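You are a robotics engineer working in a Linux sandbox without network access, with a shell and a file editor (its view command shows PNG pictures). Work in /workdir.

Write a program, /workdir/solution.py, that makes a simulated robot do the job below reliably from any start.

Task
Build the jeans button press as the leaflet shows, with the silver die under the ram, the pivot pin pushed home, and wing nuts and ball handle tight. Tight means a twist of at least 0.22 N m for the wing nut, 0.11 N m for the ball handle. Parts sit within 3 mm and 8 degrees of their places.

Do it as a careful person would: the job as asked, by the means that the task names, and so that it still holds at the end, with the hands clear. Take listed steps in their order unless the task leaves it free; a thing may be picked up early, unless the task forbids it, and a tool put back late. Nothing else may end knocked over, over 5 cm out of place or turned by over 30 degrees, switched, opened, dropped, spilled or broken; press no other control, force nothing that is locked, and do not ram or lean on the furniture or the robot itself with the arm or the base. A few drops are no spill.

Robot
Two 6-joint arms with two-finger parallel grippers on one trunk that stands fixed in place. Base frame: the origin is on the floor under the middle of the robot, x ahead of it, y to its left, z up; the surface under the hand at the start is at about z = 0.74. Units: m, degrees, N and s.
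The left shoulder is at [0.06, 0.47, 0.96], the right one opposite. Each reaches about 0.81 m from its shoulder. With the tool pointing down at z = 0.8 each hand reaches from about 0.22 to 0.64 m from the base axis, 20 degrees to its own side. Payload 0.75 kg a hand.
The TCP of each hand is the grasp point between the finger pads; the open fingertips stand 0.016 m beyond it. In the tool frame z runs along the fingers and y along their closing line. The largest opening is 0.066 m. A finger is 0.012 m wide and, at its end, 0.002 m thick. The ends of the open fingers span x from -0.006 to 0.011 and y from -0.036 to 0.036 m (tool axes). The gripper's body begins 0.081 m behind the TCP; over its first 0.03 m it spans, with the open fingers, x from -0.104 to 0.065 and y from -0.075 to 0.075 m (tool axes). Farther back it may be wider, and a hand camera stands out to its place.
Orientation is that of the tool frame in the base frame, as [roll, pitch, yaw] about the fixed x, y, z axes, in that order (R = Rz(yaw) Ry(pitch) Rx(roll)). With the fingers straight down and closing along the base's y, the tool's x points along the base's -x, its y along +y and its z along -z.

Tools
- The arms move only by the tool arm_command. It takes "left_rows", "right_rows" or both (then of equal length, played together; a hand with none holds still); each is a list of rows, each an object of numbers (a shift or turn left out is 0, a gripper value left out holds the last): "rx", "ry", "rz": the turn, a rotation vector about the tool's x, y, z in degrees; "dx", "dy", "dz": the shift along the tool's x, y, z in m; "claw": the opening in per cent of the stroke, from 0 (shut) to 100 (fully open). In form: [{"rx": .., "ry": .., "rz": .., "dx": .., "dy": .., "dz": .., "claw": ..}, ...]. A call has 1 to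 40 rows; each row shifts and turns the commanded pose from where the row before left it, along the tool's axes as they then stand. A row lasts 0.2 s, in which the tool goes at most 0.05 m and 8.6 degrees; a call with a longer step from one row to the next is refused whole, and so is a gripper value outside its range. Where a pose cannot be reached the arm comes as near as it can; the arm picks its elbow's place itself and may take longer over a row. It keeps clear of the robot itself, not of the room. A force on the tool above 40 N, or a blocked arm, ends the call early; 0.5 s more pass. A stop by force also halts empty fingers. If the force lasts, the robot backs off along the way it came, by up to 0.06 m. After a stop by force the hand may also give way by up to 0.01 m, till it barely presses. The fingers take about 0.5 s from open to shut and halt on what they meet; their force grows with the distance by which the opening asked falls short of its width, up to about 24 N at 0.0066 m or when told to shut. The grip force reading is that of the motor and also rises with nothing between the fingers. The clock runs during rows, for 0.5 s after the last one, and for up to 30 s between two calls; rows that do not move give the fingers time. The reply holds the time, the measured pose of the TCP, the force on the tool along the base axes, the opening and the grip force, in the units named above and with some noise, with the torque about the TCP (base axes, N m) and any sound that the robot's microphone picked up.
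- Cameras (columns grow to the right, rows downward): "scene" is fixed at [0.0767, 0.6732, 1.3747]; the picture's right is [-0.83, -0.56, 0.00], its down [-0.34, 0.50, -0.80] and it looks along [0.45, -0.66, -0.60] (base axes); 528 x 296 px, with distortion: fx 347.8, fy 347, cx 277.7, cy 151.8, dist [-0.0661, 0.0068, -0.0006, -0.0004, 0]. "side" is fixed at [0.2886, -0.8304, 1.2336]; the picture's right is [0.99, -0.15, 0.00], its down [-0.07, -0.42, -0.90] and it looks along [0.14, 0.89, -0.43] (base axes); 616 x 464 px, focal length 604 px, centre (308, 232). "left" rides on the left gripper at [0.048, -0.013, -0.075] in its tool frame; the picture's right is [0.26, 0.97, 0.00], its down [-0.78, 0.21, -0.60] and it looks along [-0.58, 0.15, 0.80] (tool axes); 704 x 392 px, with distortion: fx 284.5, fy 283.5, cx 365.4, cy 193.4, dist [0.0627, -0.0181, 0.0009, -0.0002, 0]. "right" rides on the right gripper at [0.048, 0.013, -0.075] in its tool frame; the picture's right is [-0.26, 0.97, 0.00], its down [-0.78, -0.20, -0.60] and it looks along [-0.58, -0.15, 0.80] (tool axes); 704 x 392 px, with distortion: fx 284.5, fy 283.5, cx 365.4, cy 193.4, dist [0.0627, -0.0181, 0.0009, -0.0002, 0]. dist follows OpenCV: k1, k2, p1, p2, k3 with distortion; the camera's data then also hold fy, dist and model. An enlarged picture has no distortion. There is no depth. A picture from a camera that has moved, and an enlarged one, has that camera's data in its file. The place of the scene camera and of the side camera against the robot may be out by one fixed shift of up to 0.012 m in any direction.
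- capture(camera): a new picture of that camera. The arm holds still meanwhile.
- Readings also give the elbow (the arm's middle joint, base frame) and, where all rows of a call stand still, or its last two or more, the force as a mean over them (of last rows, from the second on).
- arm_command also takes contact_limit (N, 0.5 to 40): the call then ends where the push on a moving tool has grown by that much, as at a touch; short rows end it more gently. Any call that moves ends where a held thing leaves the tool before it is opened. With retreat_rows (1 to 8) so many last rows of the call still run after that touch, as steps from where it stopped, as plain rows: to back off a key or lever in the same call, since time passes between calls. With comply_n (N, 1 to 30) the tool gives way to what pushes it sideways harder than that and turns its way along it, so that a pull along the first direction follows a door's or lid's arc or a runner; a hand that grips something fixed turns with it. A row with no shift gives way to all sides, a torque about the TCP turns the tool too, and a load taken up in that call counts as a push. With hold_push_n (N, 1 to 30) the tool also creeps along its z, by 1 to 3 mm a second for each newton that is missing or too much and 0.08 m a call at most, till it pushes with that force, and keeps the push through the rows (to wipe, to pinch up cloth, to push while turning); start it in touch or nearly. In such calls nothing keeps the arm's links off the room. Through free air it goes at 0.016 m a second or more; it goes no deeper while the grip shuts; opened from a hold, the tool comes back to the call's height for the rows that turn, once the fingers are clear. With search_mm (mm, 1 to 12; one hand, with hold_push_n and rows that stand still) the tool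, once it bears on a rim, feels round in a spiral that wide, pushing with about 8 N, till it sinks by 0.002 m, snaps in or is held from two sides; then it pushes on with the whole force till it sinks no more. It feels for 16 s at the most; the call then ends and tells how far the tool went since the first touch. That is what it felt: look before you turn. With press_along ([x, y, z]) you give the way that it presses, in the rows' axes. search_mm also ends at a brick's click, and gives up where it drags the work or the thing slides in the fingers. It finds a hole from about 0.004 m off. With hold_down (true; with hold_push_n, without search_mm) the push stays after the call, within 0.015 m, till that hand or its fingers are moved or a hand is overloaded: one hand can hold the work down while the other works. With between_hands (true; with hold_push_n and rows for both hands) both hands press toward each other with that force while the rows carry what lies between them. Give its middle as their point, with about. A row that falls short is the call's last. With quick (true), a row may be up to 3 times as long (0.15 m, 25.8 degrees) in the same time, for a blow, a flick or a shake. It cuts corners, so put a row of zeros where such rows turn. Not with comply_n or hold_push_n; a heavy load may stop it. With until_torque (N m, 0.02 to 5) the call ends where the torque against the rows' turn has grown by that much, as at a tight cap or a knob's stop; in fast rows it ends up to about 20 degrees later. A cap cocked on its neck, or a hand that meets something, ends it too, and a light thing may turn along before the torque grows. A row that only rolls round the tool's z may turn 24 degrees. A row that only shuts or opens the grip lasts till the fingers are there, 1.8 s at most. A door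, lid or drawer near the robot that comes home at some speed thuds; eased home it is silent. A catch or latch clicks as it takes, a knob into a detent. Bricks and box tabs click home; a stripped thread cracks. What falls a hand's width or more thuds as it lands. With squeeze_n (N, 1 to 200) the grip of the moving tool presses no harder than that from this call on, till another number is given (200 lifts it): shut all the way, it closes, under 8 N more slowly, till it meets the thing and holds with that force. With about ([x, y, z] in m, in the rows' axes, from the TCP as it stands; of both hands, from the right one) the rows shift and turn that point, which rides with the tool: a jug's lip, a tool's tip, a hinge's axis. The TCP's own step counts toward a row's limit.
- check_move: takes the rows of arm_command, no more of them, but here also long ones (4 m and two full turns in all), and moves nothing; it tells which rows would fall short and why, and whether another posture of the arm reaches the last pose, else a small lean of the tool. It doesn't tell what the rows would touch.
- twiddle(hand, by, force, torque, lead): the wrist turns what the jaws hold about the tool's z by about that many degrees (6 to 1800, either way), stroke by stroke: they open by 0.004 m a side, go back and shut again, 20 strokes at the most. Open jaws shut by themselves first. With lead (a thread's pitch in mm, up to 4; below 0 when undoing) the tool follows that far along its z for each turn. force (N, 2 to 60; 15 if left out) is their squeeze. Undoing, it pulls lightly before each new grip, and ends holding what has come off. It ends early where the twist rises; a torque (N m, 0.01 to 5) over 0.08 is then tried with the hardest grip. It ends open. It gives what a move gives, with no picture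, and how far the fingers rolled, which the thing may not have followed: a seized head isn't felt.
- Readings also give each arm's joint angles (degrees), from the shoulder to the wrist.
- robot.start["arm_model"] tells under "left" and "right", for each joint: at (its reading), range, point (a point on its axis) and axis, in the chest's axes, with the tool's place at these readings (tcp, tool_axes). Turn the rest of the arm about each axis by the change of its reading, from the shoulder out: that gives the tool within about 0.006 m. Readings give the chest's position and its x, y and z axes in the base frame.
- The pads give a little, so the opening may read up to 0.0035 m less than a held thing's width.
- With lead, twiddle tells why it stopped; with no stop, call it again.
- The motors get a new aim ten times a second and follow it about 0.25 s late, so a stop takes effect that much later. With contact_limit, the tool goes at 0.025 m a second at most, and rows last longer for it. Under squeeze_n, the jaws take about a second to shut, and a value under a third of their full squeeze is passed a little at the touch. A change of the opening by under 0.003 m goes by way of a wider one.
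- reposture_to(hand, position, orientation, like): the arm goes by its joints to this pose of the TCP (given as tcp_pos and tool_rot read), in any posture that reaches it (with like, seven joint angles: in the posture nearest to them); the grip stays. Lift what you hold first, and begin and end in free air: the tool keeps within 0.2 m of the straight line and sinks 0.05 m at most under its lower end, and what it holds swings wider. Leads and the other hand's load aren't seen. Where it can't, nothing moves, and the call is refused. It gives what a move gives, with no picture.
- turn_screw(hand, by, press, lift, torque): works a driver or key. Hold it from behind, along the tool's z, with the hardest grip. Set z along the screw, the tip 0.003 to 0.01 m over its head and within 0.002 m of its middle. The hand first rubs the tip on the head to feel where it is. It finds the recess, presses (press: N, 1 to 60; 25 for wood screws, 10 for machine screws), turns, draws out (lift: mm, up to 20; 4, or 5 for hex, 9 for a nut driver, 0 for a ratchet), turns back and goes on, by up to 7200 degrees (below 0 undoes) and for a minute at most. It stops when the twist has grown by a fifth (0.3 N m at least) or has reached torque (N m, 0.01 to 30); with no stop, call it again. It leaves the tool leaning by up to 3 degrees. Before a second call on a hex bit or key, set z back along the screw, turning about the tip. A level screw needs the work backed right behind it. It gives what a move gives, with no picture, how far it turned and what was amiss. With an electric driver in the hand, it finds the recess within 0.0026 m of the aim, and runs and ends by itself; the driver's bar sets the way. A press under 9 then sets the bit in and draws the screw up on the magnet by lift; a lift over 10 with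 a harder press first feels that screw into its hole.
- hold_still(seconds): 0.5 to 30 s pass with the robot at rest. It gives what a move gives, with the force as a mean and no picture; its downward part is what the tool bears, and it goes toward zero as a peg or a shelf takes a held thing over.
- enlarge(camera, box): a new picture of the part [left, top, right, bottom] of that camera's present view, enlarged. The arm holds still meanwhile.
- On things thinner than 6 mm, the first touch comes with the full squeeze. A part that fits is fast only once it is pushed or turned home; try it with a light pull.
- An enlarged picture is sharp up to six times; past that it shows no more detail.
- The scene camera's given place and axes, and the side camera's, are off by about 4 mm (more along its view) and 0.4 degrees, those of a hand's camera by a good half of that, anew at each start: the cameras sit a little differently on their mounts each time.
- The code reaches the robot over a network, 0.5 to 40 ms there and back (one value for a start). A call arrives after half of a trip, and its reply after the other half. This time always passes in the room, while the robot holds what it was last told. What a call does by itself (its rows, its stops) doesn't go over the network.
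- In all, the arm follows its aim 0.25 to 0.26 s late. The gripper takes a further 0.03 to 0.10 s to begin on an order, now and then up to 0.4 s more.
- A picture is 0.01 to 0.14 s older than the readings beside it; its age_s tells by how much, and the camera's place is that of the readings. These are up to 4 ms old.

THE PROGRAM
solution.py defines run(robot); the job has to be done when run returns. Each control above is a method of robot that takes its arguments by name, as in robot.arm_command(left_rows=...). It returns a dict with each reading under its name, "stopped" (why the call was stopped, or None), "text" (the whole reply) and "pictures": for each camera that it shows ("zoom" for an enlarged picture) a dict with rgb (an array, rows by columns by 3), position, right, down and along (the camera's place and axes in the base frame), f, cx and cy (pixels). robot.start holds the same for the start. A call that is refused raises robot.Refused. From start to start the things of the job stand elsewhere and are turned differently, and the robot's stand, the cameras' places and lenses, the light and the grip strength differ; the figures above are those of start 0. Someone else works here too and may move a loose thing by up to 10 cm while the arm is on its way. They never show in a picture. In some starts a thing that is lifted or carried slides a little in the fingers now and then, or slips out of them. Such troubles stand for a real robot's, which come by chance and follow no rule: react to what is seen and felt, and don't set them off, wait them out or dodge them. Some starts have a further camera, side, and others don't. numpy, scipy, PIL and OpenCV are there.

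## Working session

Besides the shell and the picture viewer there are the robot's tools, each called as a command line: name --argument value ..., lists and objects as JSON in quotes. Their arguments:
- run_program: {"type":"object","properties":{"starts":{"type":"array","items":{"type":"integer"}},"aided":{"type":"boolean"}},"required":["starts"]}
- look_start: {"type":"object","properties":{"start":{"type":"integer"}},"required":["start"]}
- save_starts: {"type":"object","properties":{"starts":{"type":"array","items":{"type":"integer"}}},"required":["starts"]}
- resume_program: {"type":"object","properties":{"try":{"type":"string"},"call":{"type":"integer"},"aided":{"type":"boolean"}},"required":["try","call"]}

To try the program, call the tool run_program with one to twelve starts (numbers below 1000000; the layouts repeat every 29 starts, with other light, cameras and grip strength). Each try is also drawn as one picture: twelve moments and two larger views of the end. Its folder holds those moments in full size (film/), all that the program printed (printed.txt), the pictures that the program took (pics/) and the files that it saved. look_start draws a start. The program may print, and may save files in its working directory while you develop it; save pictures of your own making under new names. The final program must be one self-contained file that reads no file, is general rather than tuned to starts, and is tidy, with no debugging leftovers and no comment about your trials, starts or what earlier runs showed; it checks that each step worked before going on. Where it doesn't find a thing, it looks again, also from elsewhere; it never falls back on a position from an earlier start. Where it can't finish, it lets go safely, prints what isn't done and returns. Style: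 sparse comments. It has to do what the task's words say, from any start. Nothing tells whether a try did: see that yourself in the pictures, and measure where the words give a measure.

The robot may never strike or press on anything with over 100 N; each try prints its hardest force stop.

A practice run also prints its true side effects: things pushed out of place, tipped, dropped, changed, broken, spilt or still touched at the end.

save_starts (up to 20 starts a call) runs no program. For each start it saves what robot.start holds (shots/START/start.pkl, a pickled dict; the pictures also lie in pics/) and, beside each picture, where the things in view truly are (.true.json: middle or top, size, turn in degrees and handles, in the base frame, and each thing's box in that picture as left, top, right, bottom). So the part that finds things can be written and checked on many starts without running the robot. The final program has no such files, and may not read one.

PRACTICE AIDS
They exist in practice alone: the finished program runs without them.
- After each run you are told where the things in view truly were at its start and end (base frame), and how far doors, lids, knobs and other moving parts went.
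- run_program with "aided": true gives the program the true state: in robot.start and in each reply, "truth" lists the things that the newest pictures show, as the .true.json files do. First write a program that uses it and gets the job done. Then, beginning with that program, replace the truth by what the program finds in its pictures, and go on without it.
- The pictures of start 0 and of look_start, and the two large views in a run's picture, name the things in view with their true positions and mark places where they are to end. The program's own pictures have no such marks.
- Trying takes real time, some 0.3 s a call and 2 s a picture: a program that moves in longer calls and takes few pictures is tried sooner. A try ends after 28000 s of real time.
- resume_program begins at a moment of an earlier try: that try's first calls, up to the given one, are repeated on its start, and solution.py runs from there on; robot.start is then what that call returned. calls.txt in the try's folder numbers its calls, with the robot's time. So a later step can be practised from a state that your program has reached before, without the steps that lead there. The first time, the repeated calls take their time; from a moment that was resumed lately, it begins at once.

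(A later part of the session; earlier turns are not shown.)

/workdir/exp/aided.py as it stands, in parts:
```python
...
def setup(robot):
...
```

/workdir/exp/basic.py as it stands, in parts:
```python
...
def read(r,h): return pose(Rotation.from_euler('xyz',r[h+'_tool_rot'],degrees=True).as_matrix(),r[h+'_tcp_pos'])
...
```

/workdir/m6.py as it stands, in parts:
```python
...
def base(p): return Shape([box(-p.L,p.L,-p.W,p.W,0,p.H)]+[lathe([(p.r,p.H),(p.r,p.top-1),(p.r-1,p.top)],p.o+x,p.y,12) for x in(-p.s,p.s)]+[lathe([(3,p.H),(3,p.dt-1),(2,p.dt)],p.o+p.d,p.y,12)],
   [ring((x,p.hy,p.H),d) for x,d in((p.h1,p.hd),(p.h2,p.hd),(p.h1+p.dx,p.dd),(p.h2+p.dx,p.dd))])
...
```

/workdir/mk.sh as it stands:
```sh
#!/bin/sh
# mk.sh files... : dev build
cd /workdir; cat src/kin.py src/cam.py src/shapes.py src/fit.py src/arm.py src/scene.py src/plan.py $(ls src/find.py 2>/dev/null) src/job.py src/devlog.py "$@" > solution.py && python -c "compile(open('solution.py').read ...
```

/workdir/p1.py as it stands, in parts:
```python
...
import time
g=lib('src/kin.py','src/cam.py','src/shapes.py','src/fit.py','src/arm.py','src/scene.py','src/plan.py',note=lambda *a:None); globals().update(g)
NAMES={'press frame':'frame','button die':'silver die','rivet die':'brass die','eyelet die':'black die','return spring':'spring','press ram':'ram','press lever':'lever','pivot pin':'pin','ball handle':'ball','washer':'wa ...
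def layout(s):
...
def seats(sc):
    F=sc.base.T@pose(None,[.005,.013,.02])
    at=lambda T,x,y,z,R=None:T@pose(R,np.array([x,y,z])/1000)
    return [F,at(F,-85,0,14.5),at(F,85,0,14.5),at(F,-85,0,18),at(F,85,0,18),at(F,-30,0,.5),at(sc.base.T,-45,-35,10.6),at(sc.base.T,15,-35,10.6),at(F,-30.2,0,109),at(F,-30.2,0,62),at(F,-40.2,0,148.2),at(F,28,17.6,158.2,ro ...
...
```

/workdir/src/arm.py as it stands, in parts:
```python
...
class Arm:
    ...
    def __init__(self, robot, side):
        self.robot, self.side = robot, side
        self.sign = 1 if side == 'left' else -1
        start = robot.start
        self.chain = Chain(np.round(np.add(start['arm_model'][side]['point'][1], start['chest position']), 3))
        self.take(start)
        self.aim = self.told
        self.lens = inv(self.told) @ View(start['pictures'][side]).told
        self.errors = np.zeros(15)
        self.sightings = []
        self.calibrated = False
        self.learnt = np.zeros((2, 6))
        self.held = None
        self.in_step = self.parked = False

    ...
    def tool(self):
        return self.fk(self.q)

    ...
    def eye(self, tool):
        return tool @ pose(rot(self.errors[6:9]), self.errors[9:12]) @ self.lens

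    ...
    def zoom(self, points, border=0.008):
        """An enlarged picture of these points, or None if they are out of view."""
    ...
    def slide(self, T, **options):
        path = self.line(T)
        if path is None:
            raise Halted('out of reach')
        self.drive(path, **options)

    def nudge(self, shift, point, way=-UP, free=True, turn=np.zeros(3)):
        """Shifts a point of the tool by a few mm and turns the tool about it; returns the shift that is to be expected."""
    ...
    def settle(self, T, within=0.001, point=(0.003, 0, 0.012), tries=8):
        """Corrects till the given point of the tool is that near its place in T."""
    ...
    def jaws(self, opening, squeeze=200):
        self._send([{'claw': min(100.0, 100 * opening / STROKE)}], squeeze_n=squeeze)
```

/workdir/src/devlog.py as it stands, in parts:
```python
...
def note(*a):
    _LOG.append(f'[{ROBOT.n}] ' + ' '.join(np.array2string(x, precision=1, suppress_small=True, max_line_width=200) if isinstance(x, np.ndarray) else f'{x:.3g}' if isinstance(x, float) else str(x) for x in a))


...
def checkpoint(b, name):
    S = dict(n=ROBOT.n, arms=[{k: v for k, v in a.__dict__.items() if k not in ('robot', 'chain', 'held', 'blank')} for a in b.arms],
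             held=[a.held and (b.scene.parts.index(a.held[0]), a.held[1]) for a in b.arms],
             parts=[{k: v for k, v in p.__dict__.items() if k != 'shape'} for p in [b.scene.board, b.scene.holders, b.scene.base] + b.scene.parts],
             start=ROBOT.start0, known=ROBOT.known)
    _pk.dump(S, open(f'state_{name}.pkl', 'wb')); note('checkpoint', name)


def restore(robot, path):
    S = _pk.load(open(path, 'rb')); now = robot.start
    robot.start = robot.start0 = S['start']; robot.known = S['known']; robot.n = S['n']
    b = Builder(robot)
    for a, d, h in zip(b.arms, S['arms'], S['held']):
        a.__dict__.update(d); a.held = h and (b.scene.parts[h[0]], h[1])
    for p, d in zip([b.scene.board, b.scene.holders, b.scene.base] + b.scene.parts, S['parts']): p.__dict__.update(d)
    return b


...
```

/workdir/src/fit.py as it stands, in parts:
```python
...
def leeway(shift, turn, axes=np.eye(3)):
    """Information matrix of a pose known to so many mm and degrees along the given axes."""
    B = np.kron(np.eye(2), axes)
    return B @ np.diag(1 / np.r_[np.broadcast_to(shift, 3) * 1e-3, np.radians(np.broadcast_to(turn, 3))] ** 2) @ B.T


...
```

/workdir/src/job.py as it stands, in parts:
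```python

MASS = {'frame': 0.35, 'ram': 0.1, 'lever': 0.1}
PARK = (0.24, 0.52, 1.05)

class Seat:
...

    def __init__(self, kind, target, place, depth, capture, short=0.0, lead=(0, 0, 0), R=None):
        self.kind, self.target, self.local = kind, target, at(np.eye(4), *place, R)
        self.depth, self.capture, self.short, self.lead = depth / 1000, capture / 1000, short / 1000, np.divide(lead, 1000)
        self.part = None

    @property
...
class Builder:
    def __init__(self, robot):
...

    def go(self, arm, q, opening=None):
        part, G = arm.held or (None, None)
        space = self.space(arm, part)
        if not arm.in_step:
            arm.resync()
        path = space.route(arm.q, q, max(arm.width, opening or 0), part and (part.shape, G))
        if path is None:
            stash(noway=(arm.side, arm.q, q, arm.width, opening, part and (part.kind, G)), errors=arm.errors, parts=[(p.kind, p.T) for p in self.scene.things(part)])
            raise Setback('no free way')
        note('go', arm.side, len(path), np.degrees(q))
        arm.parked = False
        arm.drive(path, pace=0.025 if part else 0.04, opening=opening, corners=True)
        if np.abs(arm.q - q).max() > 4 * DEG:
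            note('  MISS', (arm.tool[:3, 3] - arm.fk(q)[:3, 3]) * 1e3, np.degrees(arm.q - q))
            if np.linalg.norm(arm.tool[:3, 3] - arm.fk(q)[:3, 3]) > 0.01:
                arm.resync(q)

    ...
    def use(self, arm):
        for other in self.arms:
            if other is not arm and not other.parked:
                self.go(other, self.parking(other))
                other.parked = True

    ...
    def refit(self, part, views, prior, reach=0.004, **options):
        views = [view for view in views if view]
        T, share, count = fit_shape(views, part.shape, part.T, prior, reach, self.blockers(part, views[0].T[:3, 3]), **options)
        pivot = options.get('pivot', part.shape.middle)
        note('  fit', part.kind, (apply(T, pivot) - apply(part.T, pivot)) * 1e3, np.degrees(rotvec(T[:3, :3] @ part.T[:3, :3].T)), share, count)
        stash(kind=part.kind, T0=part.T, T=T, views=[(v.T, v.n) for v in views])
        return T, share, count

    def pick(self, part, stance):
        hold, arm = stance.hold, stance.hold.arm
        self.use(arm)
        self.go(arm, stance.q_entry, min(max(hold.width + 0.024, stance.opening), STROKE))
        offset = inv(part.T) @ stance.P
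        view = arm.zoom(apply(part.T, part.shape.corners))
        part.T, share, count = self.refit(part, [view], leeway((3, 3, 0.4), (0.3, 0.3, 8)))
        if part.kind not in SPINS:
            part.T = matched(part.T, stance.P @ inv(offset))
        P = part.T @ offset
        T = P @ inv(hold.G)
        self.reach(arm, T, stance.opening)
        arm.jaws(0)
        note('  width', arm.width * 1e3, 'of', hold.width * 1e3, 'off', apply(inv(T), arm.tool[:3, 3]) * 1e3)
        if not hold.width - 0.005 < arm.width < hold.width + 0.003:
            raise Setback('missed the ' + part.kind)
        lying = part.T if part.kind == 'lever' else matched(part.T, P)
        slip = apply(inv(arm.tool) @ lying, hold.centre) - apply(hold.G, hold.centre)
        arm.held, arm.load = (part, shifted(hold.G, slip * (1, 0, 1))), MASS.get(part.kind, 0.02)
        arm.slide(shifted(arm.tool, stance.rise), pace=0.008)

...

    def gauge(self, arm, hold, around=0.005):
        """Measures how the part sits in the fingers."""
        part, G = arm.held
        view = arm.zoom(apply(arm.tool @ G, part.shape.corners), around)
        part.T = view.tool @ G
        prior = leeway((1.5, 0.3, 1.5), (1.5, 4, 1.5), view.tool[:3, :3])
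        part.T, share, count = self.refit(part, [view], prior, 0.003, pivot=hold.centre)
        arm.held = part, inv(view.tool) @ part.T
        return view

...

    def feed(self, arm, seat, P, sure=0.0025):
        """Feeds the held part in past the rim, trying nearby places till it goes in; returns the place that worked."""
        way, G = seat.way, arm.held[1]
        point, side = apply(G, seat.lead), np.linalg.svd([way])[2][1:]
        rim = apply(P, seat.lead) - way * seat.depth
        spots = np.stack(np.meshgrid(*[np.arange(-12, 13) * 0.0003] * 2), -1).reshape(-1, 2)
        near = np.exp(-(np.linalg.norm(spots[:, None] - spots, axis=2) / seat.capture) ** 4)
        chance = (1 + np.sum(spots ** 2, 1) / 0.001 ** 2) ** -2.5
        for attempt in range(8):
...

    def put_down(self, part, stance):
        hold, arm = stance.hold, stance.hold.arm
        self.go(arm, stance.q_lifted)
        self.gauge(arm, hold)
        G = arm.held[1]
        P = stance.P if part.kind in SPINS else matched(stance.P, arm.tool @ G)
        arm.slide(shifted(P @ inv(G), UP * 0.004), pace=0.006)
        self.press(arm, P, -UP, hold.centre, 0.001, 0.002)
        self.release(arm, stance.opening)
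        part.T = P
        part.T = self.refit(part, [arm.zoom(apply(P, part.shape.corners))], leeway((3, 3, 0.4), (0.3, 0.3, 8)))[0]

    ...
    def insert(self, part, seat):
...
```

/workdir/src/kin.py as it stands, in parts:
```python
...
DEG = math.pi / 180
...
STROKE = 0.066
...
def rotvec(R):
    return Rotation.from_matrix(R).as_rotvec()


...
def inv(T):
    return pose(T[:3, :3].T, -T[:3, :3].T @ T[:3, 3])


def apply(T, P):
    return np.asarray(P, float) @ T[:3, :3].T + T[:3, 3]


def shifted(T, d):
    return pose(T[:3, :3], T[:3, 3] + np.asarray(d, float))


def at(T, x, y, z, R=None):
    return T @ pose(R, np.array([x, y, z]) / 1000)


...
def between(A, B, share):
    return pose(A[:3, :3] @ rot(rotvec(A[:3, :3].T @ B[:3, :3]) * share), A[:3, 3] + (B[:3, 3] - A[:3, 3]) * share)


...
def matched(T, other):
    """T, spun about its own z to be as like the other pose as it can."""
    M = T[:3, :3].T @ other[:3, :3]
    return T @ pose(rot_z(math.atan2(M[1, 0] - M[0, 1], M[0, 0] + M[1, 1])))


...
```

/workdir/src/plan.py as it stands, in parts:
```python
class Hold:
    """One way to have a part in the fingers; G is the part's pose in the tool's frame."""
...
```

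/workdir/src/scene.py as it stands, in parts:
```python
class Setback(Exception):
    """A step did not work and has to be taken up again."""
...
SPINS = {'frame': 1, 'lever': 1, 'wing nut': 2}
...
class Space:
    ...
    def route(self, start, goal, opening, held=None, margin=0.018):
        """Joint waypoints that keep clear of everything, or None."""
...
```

```bash
cd /workdir && python - <<'EOF'
p='src/job.py'; s=open(p).read()
s=s.replace("""MASS = {'frame': 0.35, 'ram': 0.1, 'lever': 0.1}
""","")
s=s.replace("""    def __init__(self, kind, target, place, depth, capture, short=0.0, lead=(0, 0, 0), R=None):
        self.kind, self.target, self.local = kind, target, at(np.eye(4), *place, R)
        self.depth, self.capture, self.short, self.lead = depth / 1000, capture / 1000, short / 1000, np.divide(lead, 1000)
""","""    def __init__(self, kind, target, place, depth, capture, short=0.0, lead=(0, 0, 0), R=None):
        self.kind, self.target, self.local = kind, target, at(np.eye(4), *place, R)
        self.depth, self.capture, self.short, self.lead = depth / 1000, capture / 1000, short / 1000, np.divide(lead, 1000)
        self.twist = {'frame': 0.35, 'lever': 0.8}.get(kind, 180) * DEG
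""")
s=s.replace("""    def go(self, arm, q, opening=None):""","""    def go(self, arm, q):""")
s=s.replace("space.route(arm.q, q, max(arm.width, opening or 0), part and (part.shape, G))","space.route(arm.q, q, arm.width, part and (part.shape, G))")
s=s.replace("arm.width, opening, part and (part.kind, G))","arm.width, part and (part.kind, G))")
s=s.replace("pace=0.025 if part else 0.04, opening=opening, corners=True)","pace=0.025 if part else 0.04, corners=True)")
a=s.index("    def pick(self, part, stance):"); b=s.index("    def gauge(self")
s=s[:a]+'''    def widest(self, arm, poses, least, *but):
        """The widest useful opening that is free at these poses."""
        space = self.space(arm, *but)
        need = min([0.004] + [space.gap(T, least) - 0.0003 for T in poses])
        for opening in np.minimum(least + np.array([0.014, 0.009, 0.004]), STROKE):
            if min(space.gap(T, opening) for T in poses) > need:
                return opening
        return least

    def pick(self, part, stance):
        hold, arm = stance.hold, stance.hold.arm
        self.use(arm)
        self.go(arm, stance.q_entry)
        opening = self.widest(arm, [between(stance.T, stance.entry, k / 2) for k in range(3)], stance.opening, part)
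        arm.jaws(opening)
        offset = inv(part.T) @ stance.P
        view = arm.zoom(apply(part.T, part.shape.corners))
        part.T, share, count = self.refit(part, [view], leeway((3, 3, 0.4), (0.3, 0.3, 8)))
        if share < 0.45:
            raise Setback('the %s is not where it was' % part.kind)
        if part.kind not in SPINS:
            part.T = matched(part.T, stance.P @ inv(offset))
        P = part.T @ offset
        T = P @ inv(hold.G)
        self.reach(arm, T, hold.entry)
        arm.jaws(0)
        note('  width', arm.width * 1e3, 'of', hold.width * 1e3, 'off', apply(inv(T), arm.tool[:3, 3]) * 1e3)
        if not hold.width - 0.005 < arm.width < hold.width + 0.003:
            raise Setback('missed the ' + part.kind)
        lying = part.T if part.kind == 'lever' else matched(part.T, P)
        slip = apply(inv(arm.tool) @ lying, hold.centre) - apply(hold.G, hold.centre)
        arm.held, arm.hold = (part, shifted(hold.G, slip * (1, 0, 1))), hold
        arm.slide(shifted(arm.tool, stance.rise), pace=0.008)

    def reach(self, arm, T, entry):
        """Brings the open fingers round a part."""
        for back, pace in ((entry - 0.014, 0.012), (0.014, 0.008), (0.002, 0.005)):
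            arm.slide(shifted(T, -T[:3, 2] * back), pace=pace)
            note('   reach', apply(inv(shifted(T, -T[:3, 2] * back)), arm.tool[:3, 3]) * 1e3)
            if back > 0.01 and not arm.settle(shifted(T, -T[:3, 2] * back), 0.0035):
                raise Setback('something is in the way')
        arm.settle(T)

'''+s[b:]
a=s.index("    def feed(self"); b=s.index("    def put_down(")
s=s[:a]+'''    def hover(self, arm, seat, P):
        """Holds the part just before the rim, true to its seat."""
        way, G = seat.way, arm.held[1]
        T = shifted(P @ inv(G), -way * seat.depth)
        for _ in range(3):
            if (T[:3, 3] - arm.tool[:3, 3]) @ way < 0.008:
                arm.slide(shifted(arm.tool, way * ((T[:3, 3] - arm.tool[:3, 3]) @ way - 0.012)), pace=0.006)
        arm.slide(shifted(T, -way * 0.006), pace=0.004)
        for _ in range(7):
            now = arm.tool @ G
            turn = rotvec((P if seat.twist < 1 else matched(P, now))[:3, :3] @ now[:3, :3].T)
            miss = apply(shifted(P, -way * (seat.depth + 0.004)), seat.lead) - apply(now, seat.lead)
            note('   hover', miss * 1e3, np.degrees(turn))
            if abs(turn @ way) < seat.twist and np.linalg.norm(turn) < 1 * DEG:
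                break
            arm.nudge(0.8 * (miss - way * (miss @ way)) + way * np.clip(miss @ way / 2, -0.001, 0.001), apply(G, seat.lead), way, turn=0.8 * turn)

    def feed(self, arm, seat, P, sure=0.0025):
        """Feeds the held part in past the rim, trying nearby places till it goes in; returns the place that worked."""
        way = seat.way
        side = np.linalg.svd([way])[2][1:]
        rim = apply(P, seat.lead) - way * seat.depth
        spots = np.stack(np.meshgrid(*[np.arange(-12, 13) * 0.0003] * 2), -1).reshape(-1, 2)
        near = np.exp(-(np.linalg.norm(spots[:, None] - spots, axis=2) / seat.capture) ** 4)
        chance = (1 + np.sum(spots ** 2, 1) / 0.001 ** 2) ** -2.5
        for attempt in range(8):
            offset = spots[np.argmax(near @ chance)] @ side
            self.hover(arm, seat, shifted(P, offset))
            point = apply(arm.held[1], seat.lead)
            owed, trace = 0.0, []
            for _ in range(16):
                miss = rim + offset - apply(arm.tool, point)
                gap, aside = miss @ way, side @ miss @ side
                trace.append('(%.1f %.1f %.1f)' % (*(side @ miss * 1e3), gap * 1e3))
                if gap < -sure or (owed > 0.0028 and gap < 0.003):
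                    break
                step = 0.0013 if np.linalg.norm(aside) < 0.5 * seat.capture or gap < -0.001 else np.clip(gap - 0.0015, 0.0003, 0.001)
                before = apply(arm.tool, point)
                due = arm.nudge(aside * 0.8 + way * step, point, way, gap > 0.002)
                owed = max(0.0, owed + (due - apply(arm.tool, point) + before) @ way)
            note('  feed', side @ offset * 1e3, ' '.join(trace), 'owed', owed * 1e3, 'turn', np.degrees(rotvec(P[:3, :3] @ (arm.tool @ arm.held[1])[:3, :3].T)))
            if gap < -sure:
                return shifted(P, offset - aside / 2)
            chance *= 1 - 0.85 * np.exp(-(np.linalg.norm(spots - side @ (offset - aside), axis=1) / seat.capture) ** 4)
        raise Setback('the %s does not go in' % seat.kind)

    def press(self, arm, P, way, lead=(0, 0, 0), beyond=0.0015, force=0.003):
        """Moves the held part on toward P till it is there or stuck; returns how far it is short."""
        point, owed, trace = apply(arm.held[1], lead), 0.0, []
        for _ in range(40):
            before = apply(arm.tool, point)
            miss = apply(P, lead) - before
            gap = miss @ way
            trace.append('%.1f/%.1f' % (gap * 1e3, np.linalg.norm(miss - way * gap) * 1e3))
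            if gap < 0.0005 - beyond or owed > force:
                break
            due = arm.nudge(0.5 * (miss - way * gap) + way * np.clip(0.6 * gap, 0.0015, 0.006), point, way, False)
            owed = max(0.0, owed + (due - apply(arm.tool, point) + before) @ way)
        note('  press', ' '.join(trace), 'owed', owed * 1e3)
        return gap

    def release(self, arm, opening):
        part, G = arm.held
        T = arm.tool
        part.T, arm.held = T @ G, None
        arm.jaws(opening)
        note('  let go', (arm.tool[:3, 3] - T[:3, 3]) * 1e3)
        arm.slide(shifted(T, -T[:3, 2] * arm.hold.entry), pace=0.012)

'''+s[b:]
open(p,'w').write(s)
p='src/arm.py'; s=open(p).read()
s=s.replace("        self.held = None\n","        self.held = self.hold = None\n")
open(p,'w').write(s)
p='src/devlog.py'; s=open(p).read()
s=s.replace("('robot', 'chain', 'held', 'blank')","('robot', 'chain', 'held', 'hold')")
s=s.replace("held=[a.held and (b.scene.parts.index(a.held[0]), a.held[1]) for a in b.arms],","held=[a.held and (b.scene.parts.index(a.held[0]), a.held[1], (a.hold.kind, a.hold.grip, a.hold.pitch, a.hold.flip)) for a in b.arms],")
s=s.replace("a.held = h and (b.scene.parts[h[0]], h[1])","a.held = h and (b.scene.parts[h[0]], h[1]); a.hold = h and Hold(a, *h[2])")
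open(p,'w').write(s)
EOF
cat > exp/e13.py <<'EOF'


def main(robot):
    b = setup(robot); sc = b.scene
    checkpoint(b, 'survey')
    y = round(robot.known['press base']['centre'][1], 2)
    order = [0, 1, 2] if y in (-0.12, 0.08) else [0, 1, 2] if y == -0.02 else [0, 5, 6, 7, 8, 9, 10]
    for k in order:
        note('=====', sc.parts[k].kind)
        b.insert(sc.parts[k], b.seats[k])
        checkpoint(b, str(k))
EOF
./mk.sh exp/aided.py exp/e13.py && python lay.py 2>/dev/null | head -0; python - <<'EOF'
import sys; sys.argv=['x']
from p1 import *
for s in range(20):
    sc,_=layout(s); print(s,np.round(sc.base.T[:2,3],3),end=' | ')
EOF
```

```text
0 [ 0.479 -0.02 ] | 1 [ 0.529 -0.07 ] | 2 [0.479 0.03 ] | 3 [0.479 0.13 ] | 4 [ 0.479 -0.12 ] | 5 [ 0.479 -0.12 ] | 6 [0.529 0.03 ] | 7 [0.429 0.08 ] | 8 [0.479 0.03 ] | 9 [ 0.529 -0.07 ] | 10 [0.479 0.03 ] | 11 [ 0.479 -0.12 ] | 12 [0.479 0.13 ] | 13 [ 0.479 -0.12 ] | 14 [0.479 0.03 ] | 15 [0.479 0.13 ] | 16 [ 0.479 -0.07 ] | 17 [ 0.429 -0.12 ] | 18 [ 0.529 -0.02 ] | 19 [ 0.529 -0.02 ] | 
```

run_program --starts '[0,2,3,13]' --aided true

```text
start 0: the program ran to its end; ended at 281 s after 223 calls; force stops 0; side effects: none; picture: runs/016_start0/film.png
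truly, at the start (base frame, m): press frame middle [0.456, -0.292, 0.831], turned 91.0 degrees; washer middle [0.322, 0.075, 0.755], turned -90.0 degrees; washer middle [0.322, 0.025, 0.755], turned -90.0 degrees; button die middle [0.568, 0.231, 0.759], turned 135.0 degrees; rivet die middle [0.408, 0.153, 0.759], turned 6.0 degrees; eyelet die middle [0.286, -0.073, 0.759], turned -98.0 degrees; return spring middle [0.535, 0.317, 0.759], turned 120.0 degrees; press ram middle [0.35, 0.357, 0.783], turned 77.0 degrees; press lever middle [0.614, -0.109, 0.756], turned -105.0 degrees; pivot pin middle [0.378, -0.21, 0.754], turned -90.0 degrees; wing nut middle [0.329, 0.139, 0.755], turned 107.0 degrees; wing nut middle [0.581, 0.037, 0.755], turned 42.0 degrees; ball handle middle [0.613, -0.348, 0.763], turned 122.0 degrees; press base middle [0.479, -0.02, 0.765], turned -90.0 degrees; grey project board middle [0.482, -0.02, 0.758], turned -90.0 degrees
truly, at the end (base frame, m): press frame middle [0.492, -0.026, 0.851], turned -90.0 degrees; washer middle [0.492, 0.06, 0.777], turned 90.0 degrees; washer middle [0.491, -0.113, 0.783], turned -116.0 degrees; button die middle [0.568, 0.231, 0.759], turned 135.0 degrees; rivet die middle [0.408, 0.153, 0.759], turned 6.0 degrees; eyelet die middle [0.286, -0.073, 0.759], turned -98.0 degrees; return spring middle [0.535, 0.317, 0.759], turned 121.0 degrees; press ram middle [0.35, 0.357, 0.783], turned 77.0 degrees; press lever middle [0.614, -0.109, 0.756], turned -105.0 degrees; pivot pin middle [0.378, -0.21, 0.754], turned -90.0 degrees; wing nut middle [0.329, 0.139, 0.755], turned 107.0 degrees; wing nut middle [0.581, 0.037, 0.755], turned 42.0 degrees; ball handle middle [0.613, -0.348, 0.763],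 turned 122.0 degrees; press base middle [0.479, -0.02, 0.765], turned -90.0 degrees; grey project board middle [0.482, -0.02, 0.758], turned -90.0 degrees; button press leaflet middle [0.815, 0.003, 0.873], turned -91.0 degrees

start 2: the program ran to its end; ended at 303 s after 253 calls; force stops 0; side effects: press frame is still touched; press button die is still touched; picture: runs/016_start2/film.png
truly, at the start (base frame, m): press frame middle [0.593, -0.29, 0.831], turned 164.0 degrees; washer middle [0.322, 0.125, 0.755], turned -90.0 degrees; washer middle [0.322, 0.075, 0.755], turned -90.0 degrees; button die middle [0.504, 0.226, 0.759], turned 164.0 degrees; rivet die middle [0.329, 0.285, 0.759], turned -59.0 degrees; eyelet die middle [0.278, 0.059, 0.759], turned 173.0 degrees; return spring middle [0.565, 0.152, 0.759], turned -71.0 degrees; press ram middle [0.57, -0.096, 0.789], turned 41.0 degrees; press lever middle [0.384, 0.028, 0.756], turned -90.0 degrees; pivot pin middle [0.378, -0.16, 0.754], turned -90.0 degrees; wing nut middle [0.351, 0.209, 0.755], turned 70.0 degrees; wing nut middle [0.306, -0.248, 0.755], turned 68.0 degrees; ball handle middle [0.317, -0.303, 0.763], turned -42.0 degrees; press base middle [0.479, 0.03, 0.765], turned -90.0 degrees; grey project board middle [0.482, 0.03, 0.758], turned -90.0 degrees
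truly, at the end (base frame, m): press frame middle [0.496, 0.04, 0.863], turned -92.0 degrees; washer middle [0.322, 0.124, 0.755], turned -90.0 degrees; washer middle [0.322, 0.074, 0.755], turned -90.0 degrees; button die middle [0.492, 0.054, 0.801], turned -91.0 degrees; rivet die middle [0.329, 0.284, 0.759], turned -59.0 degrees; eyelet die middle [0.278, 0.058, 0.759], turned 173.0 degrees; return spring middle [0.565, 0.152, 0.759], turned -71.0 degrees; press ram middle [0.57, -0.096, 0.789], turned 41.0 degrees; press lever middle [0.384, 0.027, 0.756], turned -90.0 degrees; pivot pin middle [0.378, -0.161, 0.754], turned -90.0 degrees; wing nut middle [0.351, 0.208, 0.755], turned 70.0 degrees; wing nut middle [0.306, -0.249, 0.755], turned 68.0 degrees; ball handle middle [0.317, -0.304, 0.763], turned -42.0 degrees; press base middle [0.48, 0.029, 0.765], turned -90.0 degrees; grey project board middle [0.482, 0.029, 0.758], turned -90.0 degrees; button press leaflet middle [0.813, 0.014, 0.873], turned -92.0 degrees
Traceback (most recent call last):
  File "solution.py", line 1494, in run
    try: main(ROBOT)
         ~~~~^^^^^^^
  File "solution.py", line 1553, in main
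    b.insert(sc.parts[k], b.seats[k])
    ~~~~~~~~^^^^^^^^^^^^^^^^^^^^^^^^^
  File "solution.py", line 1403, in insert
    P = self.feed(arm, seat, P)
  File "solution.py", line 1349, in feed
    raise Setback('the %s does not go in' % seat.kind)
<run_path>.Setback: the silver die does not go in

start 3: the program ran to its end; ended at 140 s after 99 calls; force stops 0; side effects: press frame is still touched; picture: runs/016_start3/film.png
truly, at the start (base frame, m): press frame middle [0.547, -0.111, 0.831], turned 170.0 degrees; washer middle [0.322, 0.225, 0.755], turned -90.0 degrees; washer middle [0.322, 0.175, 0.755], turned -90.0 degrees; button die middle [0.595, 0.118, 0.759], turned -76.0 degrees; rivet die middle [0.293, 0.295, 0.759], turned 71.0 degrees; eyelet die middle [0.554, 0.432, 0.759], turned -85.0 degrees; return spring middle [0.274, 0.176, 0.759], turned 129.0 degrees; press ram middle [0.415, 0.302, 0.789], turned 3.0 degrees; press lever middle [0.384, 0.128, 0.756], turned -90.0 degrees; pivot pin middle [0.378, -0.06, 0.754], turned -90.0 degrees; wing nut middle [0.285, -0.044, 0.755], turned 63.0 degrees; wing nut middle [0.496, -0.262, 0.749], turned 80.0 degrees; ball handle middle [0.285, -0.123, 0.763], turned 103.0 degrees; press base middle [0.479, 0.13, 0.765], turned -90.0 degrees; grey project board middle [0.482, 0.13, 0.758], turned -90.0 degrees
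truly, at the end (base frame, m): press frame middle [0.493, 0.122, 0.87], turned -90.0 degrees; washer middle [0.322, 0.225, 0.755], turned -90.0 degrees; washer middle [0.322, 0.175, 0.755], turned -90.0 degrees; button die middle [0.595, 0.118, 0.759], turned -76.0 degrees; rivet die middle [0.293, 0.295, 0.759], turned 71.0 degrees; eyelet die middle [0.554, 0.432, 0.759], turned -85.0 degrees; return spring middle [0.274, 0.176, 0.759], turned 129.0 degrees; press ram middle [0.415, 0.302, 0.789], turned 3.0 degrees; press lever middle [0.384, 0.128, 0.756], turned -90.0 degrees; pivot pin middle [0.363, -0.042, 0.754], turned -1.0 degrees; wing nut middle [0.285, -0.044, 0.755], turned 63.0 degrees; wing nut middle [0.496, -0.262, 0.749], turned 80.0 degrees; ball handle middle [0.285, -0.123, 0.763], turned 103.0 degrees; press base middle [0.479, 0.13, 0.765], turned -90.0 degrees; grey project board middle [0.482, 0.13, 0.758], turned -90.0 degrees; button press leaflet middle [0.822, 0.084, 0.873], turned -87.0 degrees
hover
    arm.slide(shifted(arm.tool, way * ((T[:3, 3] - arm.tool[:3, 3]) @ way - 0.012)), pace=0.006)
    ~~~~~~~~~^^^^^^^^^^^^^^^^^^^^^^^^^^^^^^^^^^^^^^^^^^^^^^^^^^^^^^^^^^^^^^^^^^^^^^^^^^^^^^^^^^^
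  File "solution.py", line 759, in slide
    self.drive(path, **options)
    ~~~~~~~~~~^^^^^^^^^^^^^^^^^
  File "solution.py", line 729, in drive
    self._send(rows, **options)
    ~~~~~~~~~~^^^^^^^^^^^^^^^^^
  File "solution.py", line 695, in _send
    raise Halted(reply['stopped'])
<run_path>.Halted: stopped in row 5 (right hand): the arm was blocked; the commanded pose is now the measured one

start 13: the program ran to its end; ended at 86 s after 55 calls; force stops 0; side effects: press frame is still touched; press frame does not stay where it was left; picture: runs/016_start13/film.png
truly, at the start (base frame, m): press frame middle [0.591, -0.372, 0.831], turned -92.0 degrees; washer middle [0.322, -0.025, 0.755], turned -90.0 degrees; washer middle [0.322, -0.075, 0.755], turned -90.0 degrees; button die middle [0.396, 0.01, 0.759], turned 26.0 degrees; rivet die middle [0.383, 0.089, 0.759], turned 146.0 degrees; eyelet die middle [0.531, 0.245, 0.753], turned 112.0 degrees; return spring middle [0.581, 0.168, 0.759], turned -15.0 degrees; press ram middle [0.409, 0.267, 0.749], turned -1.0 degrees; press lever middle [0.384, -0.122, 0.756], turned -90.0 degrees; pivot pin middle [0.378, -0.31, 0.754], turned -90.0 degrees; wing nut middle [0.536, 0.116, 0.755], turned 176.0 degrees; wing nut middle [0.3, -0.296, 0.755], turned -42.0 degrees; ball handle middle [0.31, -0.205, 0.763], turned 41.0 degrees; press base middle [0.479, -0.12, 0.765], turned -90.0 degrees; grey project board middle [0.482, -0.12, 0.758], turned -90.0 degrees
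truly, at the end (base frame, m): press frame middle [0.567, -0.265, 0.859], turned -91.0 degrees; washer middle [0.322, -0.025, 0.755], turned -90.0 degrees; washer middle [0.322, -0.075, 0.755], turned -90.0 degrees; button die middle [0.396, 0.01, 0.759], turned 26.0 degrees; rivet die middle [0.383, 0.089, 0.759], turned 146.0 degrees; eyelet die middle [0.531, 0.245, 0.753], turned 112.0 degrees; return spring middle [0.581, 0.168, 0.759], turned -15.0 degrees; press ram middle [0.409, 0.267, 0.749], turned -1.0 degrees; press lever middle [0.384, -0.122, 0.756], turned -90.0 degrees; pivot pin middle [0.378, -0.31, 0.754], turned -90.0 degrees; wing nut middle [0.536, 0.116, 0.755], turned 176.0 degrees; wing nut middle [0.3, -0.296, 0.755], turned -42.0 degrees; ball handle middle [0.31, -0.205, 0.763], turned 41.0 degrees; press base middle [0.479, -0.12, 0.765], turned -90.0 degrees; grey project board middle [0.482, -0.12, 0.758], turned -90.0 degrees; button press leaflet middle [0.823, -0.074, 0.873], turned -89.0 degrees
           ~~~~~~~~~~^^^^^^^^^^^^
  File "solution.py", line 1395, in fetch
    self.go(arm, put.q_lifted)
    ~~~~~~~^^^^^^^^^^^^^^^^^^^
  File "solution.py", line 1215, in go
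    arm.drive(path, pace=0.025 if part else 0.04, corners=True)
    ~~~~~~~~~^^^^^^^^^^^^^^^^^^^^^^^^^^^^^^^^^^^^^^^^^^^^^^^^^^
  File "solution.py", line 729, in drive
    self._send(rows, **options)
    ~~~~~~~~~~^^^^^^^^^^^^^^^^^
  File "solution.py", line 695, in _send
    raise Halted(reply['stopped'])
<run_path>.Halted: stopped in row 8 (right hand): the arm was blocked; the commanded pose is now the measured one
```

```bash
cd /workdir && for s in 0 2; do echo "--- $s"; cut -c1-300 runs/016_start$s/notes.txt | grep -v '^  File\|^    ' | head -120; done
```

```text
--- 0
[24] left 12 (0.7962495534926274, 0, 0) [ 0.4  0.  -0.1 -1.3 -0.7 -1.7] [-2.4 -1.5 -1.4  5.5  1.   0.4]
[44] right 12 (0.8060748036566454, -1, 0) [ 1.1  0.1  0.  -3.2  0.6  0.6] [ 2.5  0.  -1.1 11.1  3.7  0.1]
[44] missing []
[44] checkpoint survey
[44] ===== frame
[44] plan frame right ((28, 0, 132), (0, 1, 0)) 30 1 0.216 True
[44] go right 1 [ 39.9  35.4  66.3 -19.5  97.3 -49.8]
[47]   fit frame [0.6 1.  0.1] [-0.1  0.1 -0.5] 0.792 153
[48]    reach [ 2.5  0.2 -0.2]
[49]    reach [ 2.3 -1.3 -4.1]
[51]    reach [0.1 0.9 0.3]
[53]   width 26.8 of 26 off [ 0.7 -0.5  0. ]
[54] go right 3 [ 34.6  38.1  62.   30.1  63.3 116.5]
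[56]   fit frame [-0.4  0.2  0.5] [ 0.  -0.  -0.1] 0.762 107
[58]   fit base [-0.5  0.2  0. ] [0. 0. 0.] 0.973 158
[58]   fit base [0.1 0.  0.2] [0.  0.  0.1] 0.969 230
[59]    hover [ 0.7 -1.9 -2.8] [-0.3 -0.4  0.3]
[73]   feed [0. 0.] (-1.9 -0.7 6.8) (-0.7 0.4 4.9) (0.5 0.7 4.0) (0.9 -1.9 1.5) (-0.3 -1.8 1.2) (-0.3 -1.5 1.0) (-0.3 -1.5 1.1) (-0.7 -0.9 0.8) (-0.8 -0.7 0.7) (-0.9 -0.5 0.7) (-0.6 -0.5 -0.2) (-0.4 -0.6 -0.9) (-0.4 0.1 -1.6) (-0.3 0.2 -1.9) (-0.6 0.2 -2.8) owed 2.42 turn [-0.6 -0.6 -0.1]
[78]   press 16.2/0.3 11.4/0.2 3.0/0.3 2.1/0.9 1.8/1.1 1.8/1.2 owed 3.54
[79]   let go [ 2.4 -0.2  0.7]
[81]   fit frame [ 0.3 -0.7  0.5] [ 0.3 -0.   0.4] 0.688 135
[81]    TRUE frame [ 1.  0. 85.] yaw 0 tilt 0 | base [479. -20. 765.] -90
[81] checkpoint 0
[81] ===== washer
[81] plan washer left ((0, 0, 1), (0, 1, 0)) 20 1 1.7 True
[81] go right 1 [-18.7 -35.  123.2   3.2  91.2  -1. ]
[82] go left 1 [-61.8  51.7  59.2  10.7  87.7  28.3]
[85]   fit washer [0.1 0.6 0.7] [ 0.  -0.1  0.2] 0.905 260
[86]    reach [-1.3 -0.9 -3.1]
[88]    reach [ 0.7 -1.6 -1.4]
[89]    reach [-0.7  0.4 -0.6]
[91]   width 16.7 of 18 off [1.  1.2 0.5]
[92] go left 2 [ -38.    50.    61.4  -17.4   58.3 -117.5]
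[94]   fit washer [ 0.4 -0.5  0.4] [1.6 0.6 0. ] 0.919 170
[96]   fit base [ 1.  -0.8 -0.1] [ 0.  0. -0.] 0.961 77
[96]   fit base [-0.   0.  -0.1] [0. 0. 0.] 0.96 133
[97]    hover [-0.4 -0.7 -1.9] [-0.2 -0.2  0. ]
[102]   feed [0. 0.] (-0.8 0.4 5.9) (-0.9 0.7 4.1) (-0.9 0.5 1.3) (-0.3 -0.6 -0.3) (-0.3 -0.5 -2.1) (-0.2 -0.8 -2.9) owed 0 turn [-0.1 -0.1 -0.4]
[103]   press 1.7/0.4 -0.7/0.4 owed 0
[104]   let go [ 0.4 -0.  -0.1]
[106]   fit washer [-0.6  0.2  1.3] [-0.1  0.2 -0. ] 0.972 260
[106]    TRUE washer [-85.  -1.  11.] yaw 180 tilt 0 | base [479. -20. 765.] -90
[106]    TRUE washer [ -50. -170.  -11.] yaw 0 tilt 0 | base [479. -20. 765.] -90
[106] checkpoint 1
[106] ===== washer
[106] plan washer right ((0, 0, 1), (0, 1, 0)) 10 1 1.2 True
[106] go left 1 [ 15.3 -34.2 122.8   1.3  92.1   0.2]
[107] go right 2 [ 58.7  42.4  74.5   9.4  53.8 146. ]
[110]   fit washer [0.5 0.6 0.2] [-0.1  0.  -0.3] 0.868 260
[111]    reach [-3.5 -2.1  2.1]
[113]    reach [-0.8 -1.1  0.9]
[114]    reach [ 3.4  1.3 -2.9]
[119]   width 16.6 of 18 off [-0.1 -0.3  0.6]
[120] go right 4 [ 37.   43.3  72.1   7.9  54.7 155.1]
[122]   fit washer [0.1 0.8 0.5] [-1.3  1.9 -0.1] 0.787 214
[124]   fit base [-0.2  1.4 -0. ] [-0.   0.  -0.1] 0.969 80
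[124]   fit base [-0.   0.1 -0.1] [0. 0. 0.] 0.986 140
[125]    hover [ 0.   0.5 -4.6] [-0.   0.2  0. ]
[141]   feed [0. 0.] (0.4 -0.0 8.6) (-0.1 0.2 8.5) (-0.4 0.5 8.1) (-0.3 0.4 7.1) (-0.2 0.0 6.3) (-0.7 0.6 5.5) (-0.6 0.4 5.1) (-0.7 0.4 4.9) (0.5 -2.1 1.4) (-0.2 -1.3 0.9) (-0.8 -0.7 1.1) (-0.6 -0.8 0.8) (-0.8 -0.4 0.7) (-0.5 -0.2 0.1) (-0.7 0.1 -1.5) (-0.7 0.2 -1.9) owed 3.57 turn [-1.7  2.  -0.5]
[143]    hover [ 2.9 -0.3  1. ] [ 0.1 -0.2 -0. ]
[148]   feed [-0.3 -0. ] (-0.3 -2.9 3.0) (1.2 -2.2 1.0) (0.7 -0.4 0.9) (0.3 0.2 0.4) (0.1 0.2 0.2) (-0.5 0.3 -0.3) owed 3.11 turn [-0.3  0.4 -0.2]
[150]    hover [ 1.5  0.5 -0.7] [ 0.3 -0.5 -0. ]
[157]   feed [-0.6  0.3] (0.5 -1.6 4.7) (0.5 -1.4 2.8) (-1.0 -0.3 1.9) (-1.5 0.8 2.3) (-0.8 0.5 2.1) (-0.7 0.4 2.0) (0.0 0.4 1.6) (0.1 0.2 1.4) owed 3.28 turn [ 0.6 -0.9 -0. ]
[159]    hover [ 0.2 -0.1 -4.9] [ 0.1 -0.  -0. ]
[174]   feed [0.  1.2] (-0.1 -0.2 8.9) (-0.9 0.0 9.3) (-0.8 0.2 8.8) (-0.2 -0.7 6.7) (0.4 -1.1 4.4) (-0.6 0.0 4.8) (0.9 -0.6 1.9) (0.6 -0.8 1.6) (0.1 -0.4 1.8) (-1.0 0.5 1.5) (-0.2 0.8 0.5) (-0.1 0.7 0.3) (-0.6 1.2 -0.2) (-0.6 1.2 -0.3) (-0.6 1.2 -0.2) (-0.6 1.1 -0.1) owed 3.17 turn [-1.2  1.6 -0.3]
[176]    hover [1.8 1.1 0.9] [0.1 0.3 0. ]
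[182]   feed [-0.6  1.5] (1.1 -1.8 3.1) (1.2 -1.8 2.6) (0.6 -0.7 1.6) (0.2 -0.1 0.6) (0.2 0.0 0.7) (0.2 0.1 0.6) (0.1 0.2 0.5) owed 3.79 turn [-0.5  0.3 -0.1]
[184]    hover [ 0.6 -0.7 -1.4] [ 0.1 -0.1 -0. ]
[193]   feed [-0.9 -1.5] (-0.7 -0.6 5.4) (-0.7 -0.6 5.1) (0.0 -0.5 4.1) (0.7 -0.1 2.5) (-0.8 -0.8 1.3) (-0.9 -0.7 0.9) (-0.5 -0.3 0.6) (-0.6 -0.2 0.6) (-0.7 -0.0 0.5) (-1.1 0.4 0.1) owed 3.66 turn [-0.  -0.2 -0.2]
[195]    hover [-1.6 -1.6 -5.9] [-0.1  0.3  0. ]
[209]   feed [-1.8 -0.9] (-1.6 1.6 9.9) (-0.4 0.5 8.6) (0.1 -0.1 7.8) (1.1 -0.9 5.6) (-0.7 -1.0 4.5) (-1.0 -0.7 3.5) (-0.6 -1.3 2.0) (0.1 -1.0 0.5) (-0.0 -0.7 0.4) (-0.2 -0.5 -0.3) (-0.9 -0.2 -0.9) (-1.0 -0.2 -1.0) (-1.1 -0.3 -1.1) (-1.5 -0.3 -1.7) (-2.0 -0.4 -2.0) owed 2.93 turn [-1.9  1.7 -0.5]
[211]    hover [1.9 1.1 0.2] [-0.1 -0.3 -0. ]
[217]   feed [-2.1 -0.6] (1.1 -1.9 3.8) (1.2 -1.8 3.1) (1.1 -1.6 0.2) (1.0 -1.2 -1.4) (0.5 -1.2 -2.1) (0.3 -1.0 -2.2) (-0.2 -0.9 -2.7) owed 2.38 turn [-0.7  0.4  0.1]
[220]   press 1.9/0.4 1.9/0.5 1.7/0.6 1.4/0.7 owed 3.94
[221]   let go [-0.8 -0.2 -2.5]
[223]   fit washer [-0.2 -0.8 -0. ] [ 0. -0. -0.] 0.197 211
[223]    TRUE washer [-85.   0.  11.] yaw 180 tilt 0 | base [479. -20. 765.] -90
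[223]    TRUE washer [88. -1. 17.] yaw -26 tilt 47 | base [479. -20. 765.] -90
[223] checkpoint 2
[223] cpu 12.6 clock 282
--- 2
[24] left 12 (0.7673007655165528, 0, 0) [-1.3  0.7 -1.5  3.6 -1.3 -0.7] [-0.4 -1.1  1.5 -2.3  8.3 -2.9]
[44] right 12 (0.6933627856171661, -1, 0) [-0.5 -0.1 -0.2  1.8  2.  -0.5] [ 1.3 -1.6  0.8 13.8  9.4  1.8]
[44] missing []
[44] checkpoint survey
[44] ===== frame
[44] plan frame right ((28, 0, 132), (0, 1, 0)) 40 1 0.47 True
[44] go right 1 [ 35.8  17.9 102.3 -49.   41.1 -97.5]
[47]   fit frame [ 2.3 -1.5  0.2] [-0.1  0.  -0.8] 0.7 149
[48]    reach [-0.3 -0.3 -1. ]
[49]    reach [-1.5  0.8  0.6]
[50]    reach [ 0.1 -0.  -0.8]
[52]   width 26.7 of 26 off [0.4 0.2 0.5]
[53] go right 4 [ 38.5  42.5  59.1  35.1  55.6 114. ]
[56]   fit frame [-0.2 -1.1 -0.1] [-1.  -0.3 -0. ] 0.254 131
[58]   fit base [0.2 1.9 1.1] [ 0.1  0.1 -0. ] 0.868 144
[58]   fit base [0.1 0.1 0.6] [0. 0. 0.] 0.891 190
[59]    hover [ 0.9  2.7 -1.3] [ 0.3 -0.3  0.1]
[74]   feed [0. 0.] (2.7 -0.9 5.3) (0.4 1.1 5.2) (-0.3 0.3 3.0) (-0.8 0.3 3.1) (-0.9 0.5 3.1) (-0.0 1.6 2.9) (-0.5 1.3 2.9) (-1.2 -0.1 3.2) (-0.8 0.1 4.3) (-1.0 0.4 4.7) (-1.4 1.3 7.3) (-0.7 0.3 6.9) (-0.7 0.6 6.9) (1.3 -1.0 3.8) (-0.1 -0.3 3.8) (-0.5 -0.4 2.4) owed 7.37 turn [ 0.2 -0.3  0.5]
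[76]    hover [-0.5 -0.  -2.7] [-0.1 -0.3  0.1]
[83]   feed [-0.3 -0.3] (-0.0 0.5 6.7) (0.6 0.9 6.5) (0.6 1.6 4.1) (-0.1 0.1 2.9) (0.3 0.0 1.1) (0.2 0.3 1.3) (-1.4 0.7 1.3) (-1.1 0.8 1.4) owed 2.97 turn [-0.3  0.2  0.4]
[86]    hover [ 1.5 -0.2  1.1] [ 0.1 -0.6  0.3]
[91]   feed [-0.6 -0. ] (-0.2 -1.5 2.9) (0.9 -1.7 -0.1) (-0.6 -0.5 -0.7) (-1.0 -0.7 -0.7) (-1.2 -0.7 -0.8) (1.6 1.1 -4.2) owed 0 turn [ 0.  -0.5  0.2]
[92]   press 14.8/0.9 13.2/0.8 owed 4.27
[93]   let go [0.8 0.7 0.4]
[95]   fit frame [-0.7  0.4  0.1] [-0.3 -0.3 -0.7] 0.329 166
[95]    TRUE frame [-18.   0.  97.] yaw -1 tilt 7 | base [479.  30. 765.] -90
[95] checkpoint 0
[95] ===== silver die
[95] plan silver die left ((0, 0, 19.5), (0, 1, 0)) 50 1 0.965 True
[95] go right 1 [-19.1 -35.  123.8  -1.8  89.6  -2. ]
[96] go left 1 [ -4.9  49.7  77.4 -55.4  75.3 -55. ]
[99]   fit silver die [ 1.3 -1.5 -0.8] [-0.  -0.1  3.7] 0.708 190
[100]    reach [ 0.5 -1.  -0.5]
[101]    reach [-0.8  1.6  0. ]
[102]    reach [-2.6  3.5  2. ]
[111]   width 20.9 of 22 off [ 0.6 -1.2 -0.7]
[112] go left 4 [-54.4  44.9  83.3  65.6  43.6  75.3]
[115]   fit silver die [-0.6 -0.2  0.8] [-0.7  2.4  0. ] 0.884 106
[117]   fit frame [ 0.9 -2.9  0.2] [ 0.  -0.  -0.3] 0.12 88
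[117]   fit frame [-0.1 -0.2  0.2] [-0.   0.   0.1] 0.103 148
[118]    hover [-1.1 -0.1 -7.3] [0.8 0.2 0. ]
[134]   feed [0. 0.] (-0.1 -1.1 11.3) (-0.1 -1.2 11.4) (-0.1 -1.3 11.4) (-0.3 -1.5 11.3) (-0.4 -1.4 11.3) (-0.6 -1.0 11.3) (-0.5 -0.0 11.3) (-0.6 0.1 11.3) (-0.5 0.1 11.3) (-0.4 0.1 11.3) (-0.5 -0.0 11.2) (-0.5 -0.0 11.2) (-0.5 -0.1 11.2) (-0.5 -0.2 11.2) (-0.5 -0.2 11.2) (-0.5 -0.3 11.2) owed 1.24 
[135]    hover [-1.  -0.6 -7.3] [-0.2  0.4 -0. ]
[151]   feed [-0.3 -0.3] (-0.6 -1.1 11.3) (-0.6 -1.3 11.4) (-0.5 -1.5 11.3) (-0.6 -1.5 11.3) (-0.6 -1.4 11.3) (-0.7 -1.4 11.3) (-0.6 -1.2 11.4) (-0.6 -0.9 11.4) (-0.6 -0.8 11.3) (-0.4 -0.7 11.3) (-0.4 -0.6 11.3) (-0.3 -0.4 11.3) (-0.2 -0.4 11.2) (-0.1 -0.5 11.2) (-0.1 -0.6 11.0) (-0.1 -0.6 10.8) owe
[152]    hover [-2.5  0.  -6.4] [ 0.1  0.8 -0. ]
[168]   feed [-0.3 -0.6] (0.0 -2.6 10.4) (-0.1 -2.6 10.6) (-0.2 -2.5 10.6) (-0.0 -1.7 10.5) (0.1 -1.0 10.5) (0.2 -0.6 10.5) (0.2 -0.4 10.7) (0.3 -0.2 10.8) (0.1 -0.2 10.7) (0.1 -0.2 10.6) (0.2 -0.5 10.5) (0.3 -0.6 10.5) (0.2 -0.6 10.4) (0.3 -0.7 10.4) (0.2 -0.9 10.3) (0.2 -0.9 10.5) owed 13.3 turn [
[169]    hover [-1.3  0.9 -6.3] [ 0.   0.5 -0. ]
[185]   feed [ 0.3 -0.9] (1.0 -1.3 10.3) (0.8 -1.6 10.3) (0.8 -1.5 10.4) (0.6 -1.5 10.2) (0.4 -1.4 10.2) (0.5 0.2 10.4) (0.6 0.8 10.3) (0.7 0.8 10.3) (0.7 0.6 10.3) (0.9 0.4 10.3) (0.9 0.2 10.4) (0.9 0.2 10.4) (0.8 -0.1 10.5) (0.8 -0.2 10.5) (0.9 -0.3 10.6) (0.8 -0.3 10.5) owed 13.2 turn [0.7 1.5 1.
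[186]    hover [-0.4  1.4 -6.3] [ 0.2  0.8 -0. ]
[202]   feed [ 0.9 -0.9] (1.4 -0.4 10.3) (1.4 -0.5 10.3) (1.3 -0.7 10.3) (1.1 -0.5 10.4) (1.1 -0.0 10.4) (1.1 0.1 10.4) (0.7 0.8 10.2) (0.7 0.9 10.2) (0.8 0.8 10.2) (0.8 0.9 10.2) (1.0 0.7 10.2) (1.1 0.7 10.3) (1.3 0.6 10.2) (1.4 0.3 10.2) (1.4 -0.0 10.3) (1.4 -0.3 10.3) owed 11 turn [0.6 1.3 1.7]
[203]    hover [ 0.1  1.4 -6.2] [-0.3  0.5 -0. ]
[219]   feed [ 1.2 -0.6] (1.4 0.1 10.2) (1.5 -0.0 10.2) (1.5 -0.1 10.2) (1.6 -0.1 10.1) (1.5 -0.2 10.1) (1.4 -0.1 10.2) (1.4 -0.1 10.2) (1.3 -0.1 10.1) (1.3 -0.0 10.1) (1.1 0.1 10.2) (1.1 0.3 10.1) (1.0 0.4 10.1) (1.0 0.5 10.1) (1.0 0.5 10.1) (1.0 0.6 10.1) (1.0 0.6 10.0) owed 4.13 turn [-1.7 -0.8  
[220]    hover [ 0.1  1.3 -6.2] [-0.6  0.7 -0. ]
[236]   feed [1.5 0. ] (1.3 0.1 10.2) (1.4 -0.0 9.9) (1.4 -0.2 9.9) (1.4 -0.3 9.9) (1.3 -0.2 10.0) (1.4 -0.0 10.0) (1.2 0.0 10.0) (1.2 0.1 10.0) (1.2 0.3 10.0) (0.4 1.3 10.3) (0.2 1.5 10.2) (0.4 1.2 10.2) (0.6 1.1 10.1) (1.0 1.2 9.9) (1.2 0.9 9.8) (1.2 0.2 9.9) owed 13.1 turn [-0.4  1.1  1.6]
[237]    hover [ 0.1  0.9 -5.8] [-0.4  0.3 -0. ]
[253]   feed [0.6 1.5] (0.9 0.0 9.8) (0.9 -0.4 9.9) (1.0 -0.6 9.8) (0.9 -0.9 9.8) (0.9 -0.9 9.7) (1.0 -1.0 9.7) (0.8 -0.9 9.7) (0.6 -0.8 9.8) (0.5 -0.5 9.8) (0.4 -0.4 9.8) (0.3 -0.2 9.9) (0.4 0.1 9.9) (0.4 0.3 10.0) (0.4 0.2 9.9) (0.5 0.0 9.9) (0.6 0.2 9.8) owed 12.4 turn [0.3 1.6 1. ]
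[253] Traceback (most recent call last):
<run_path>.Setback: the silver die does not go in

[253] cpu 8.58 clock 303
```

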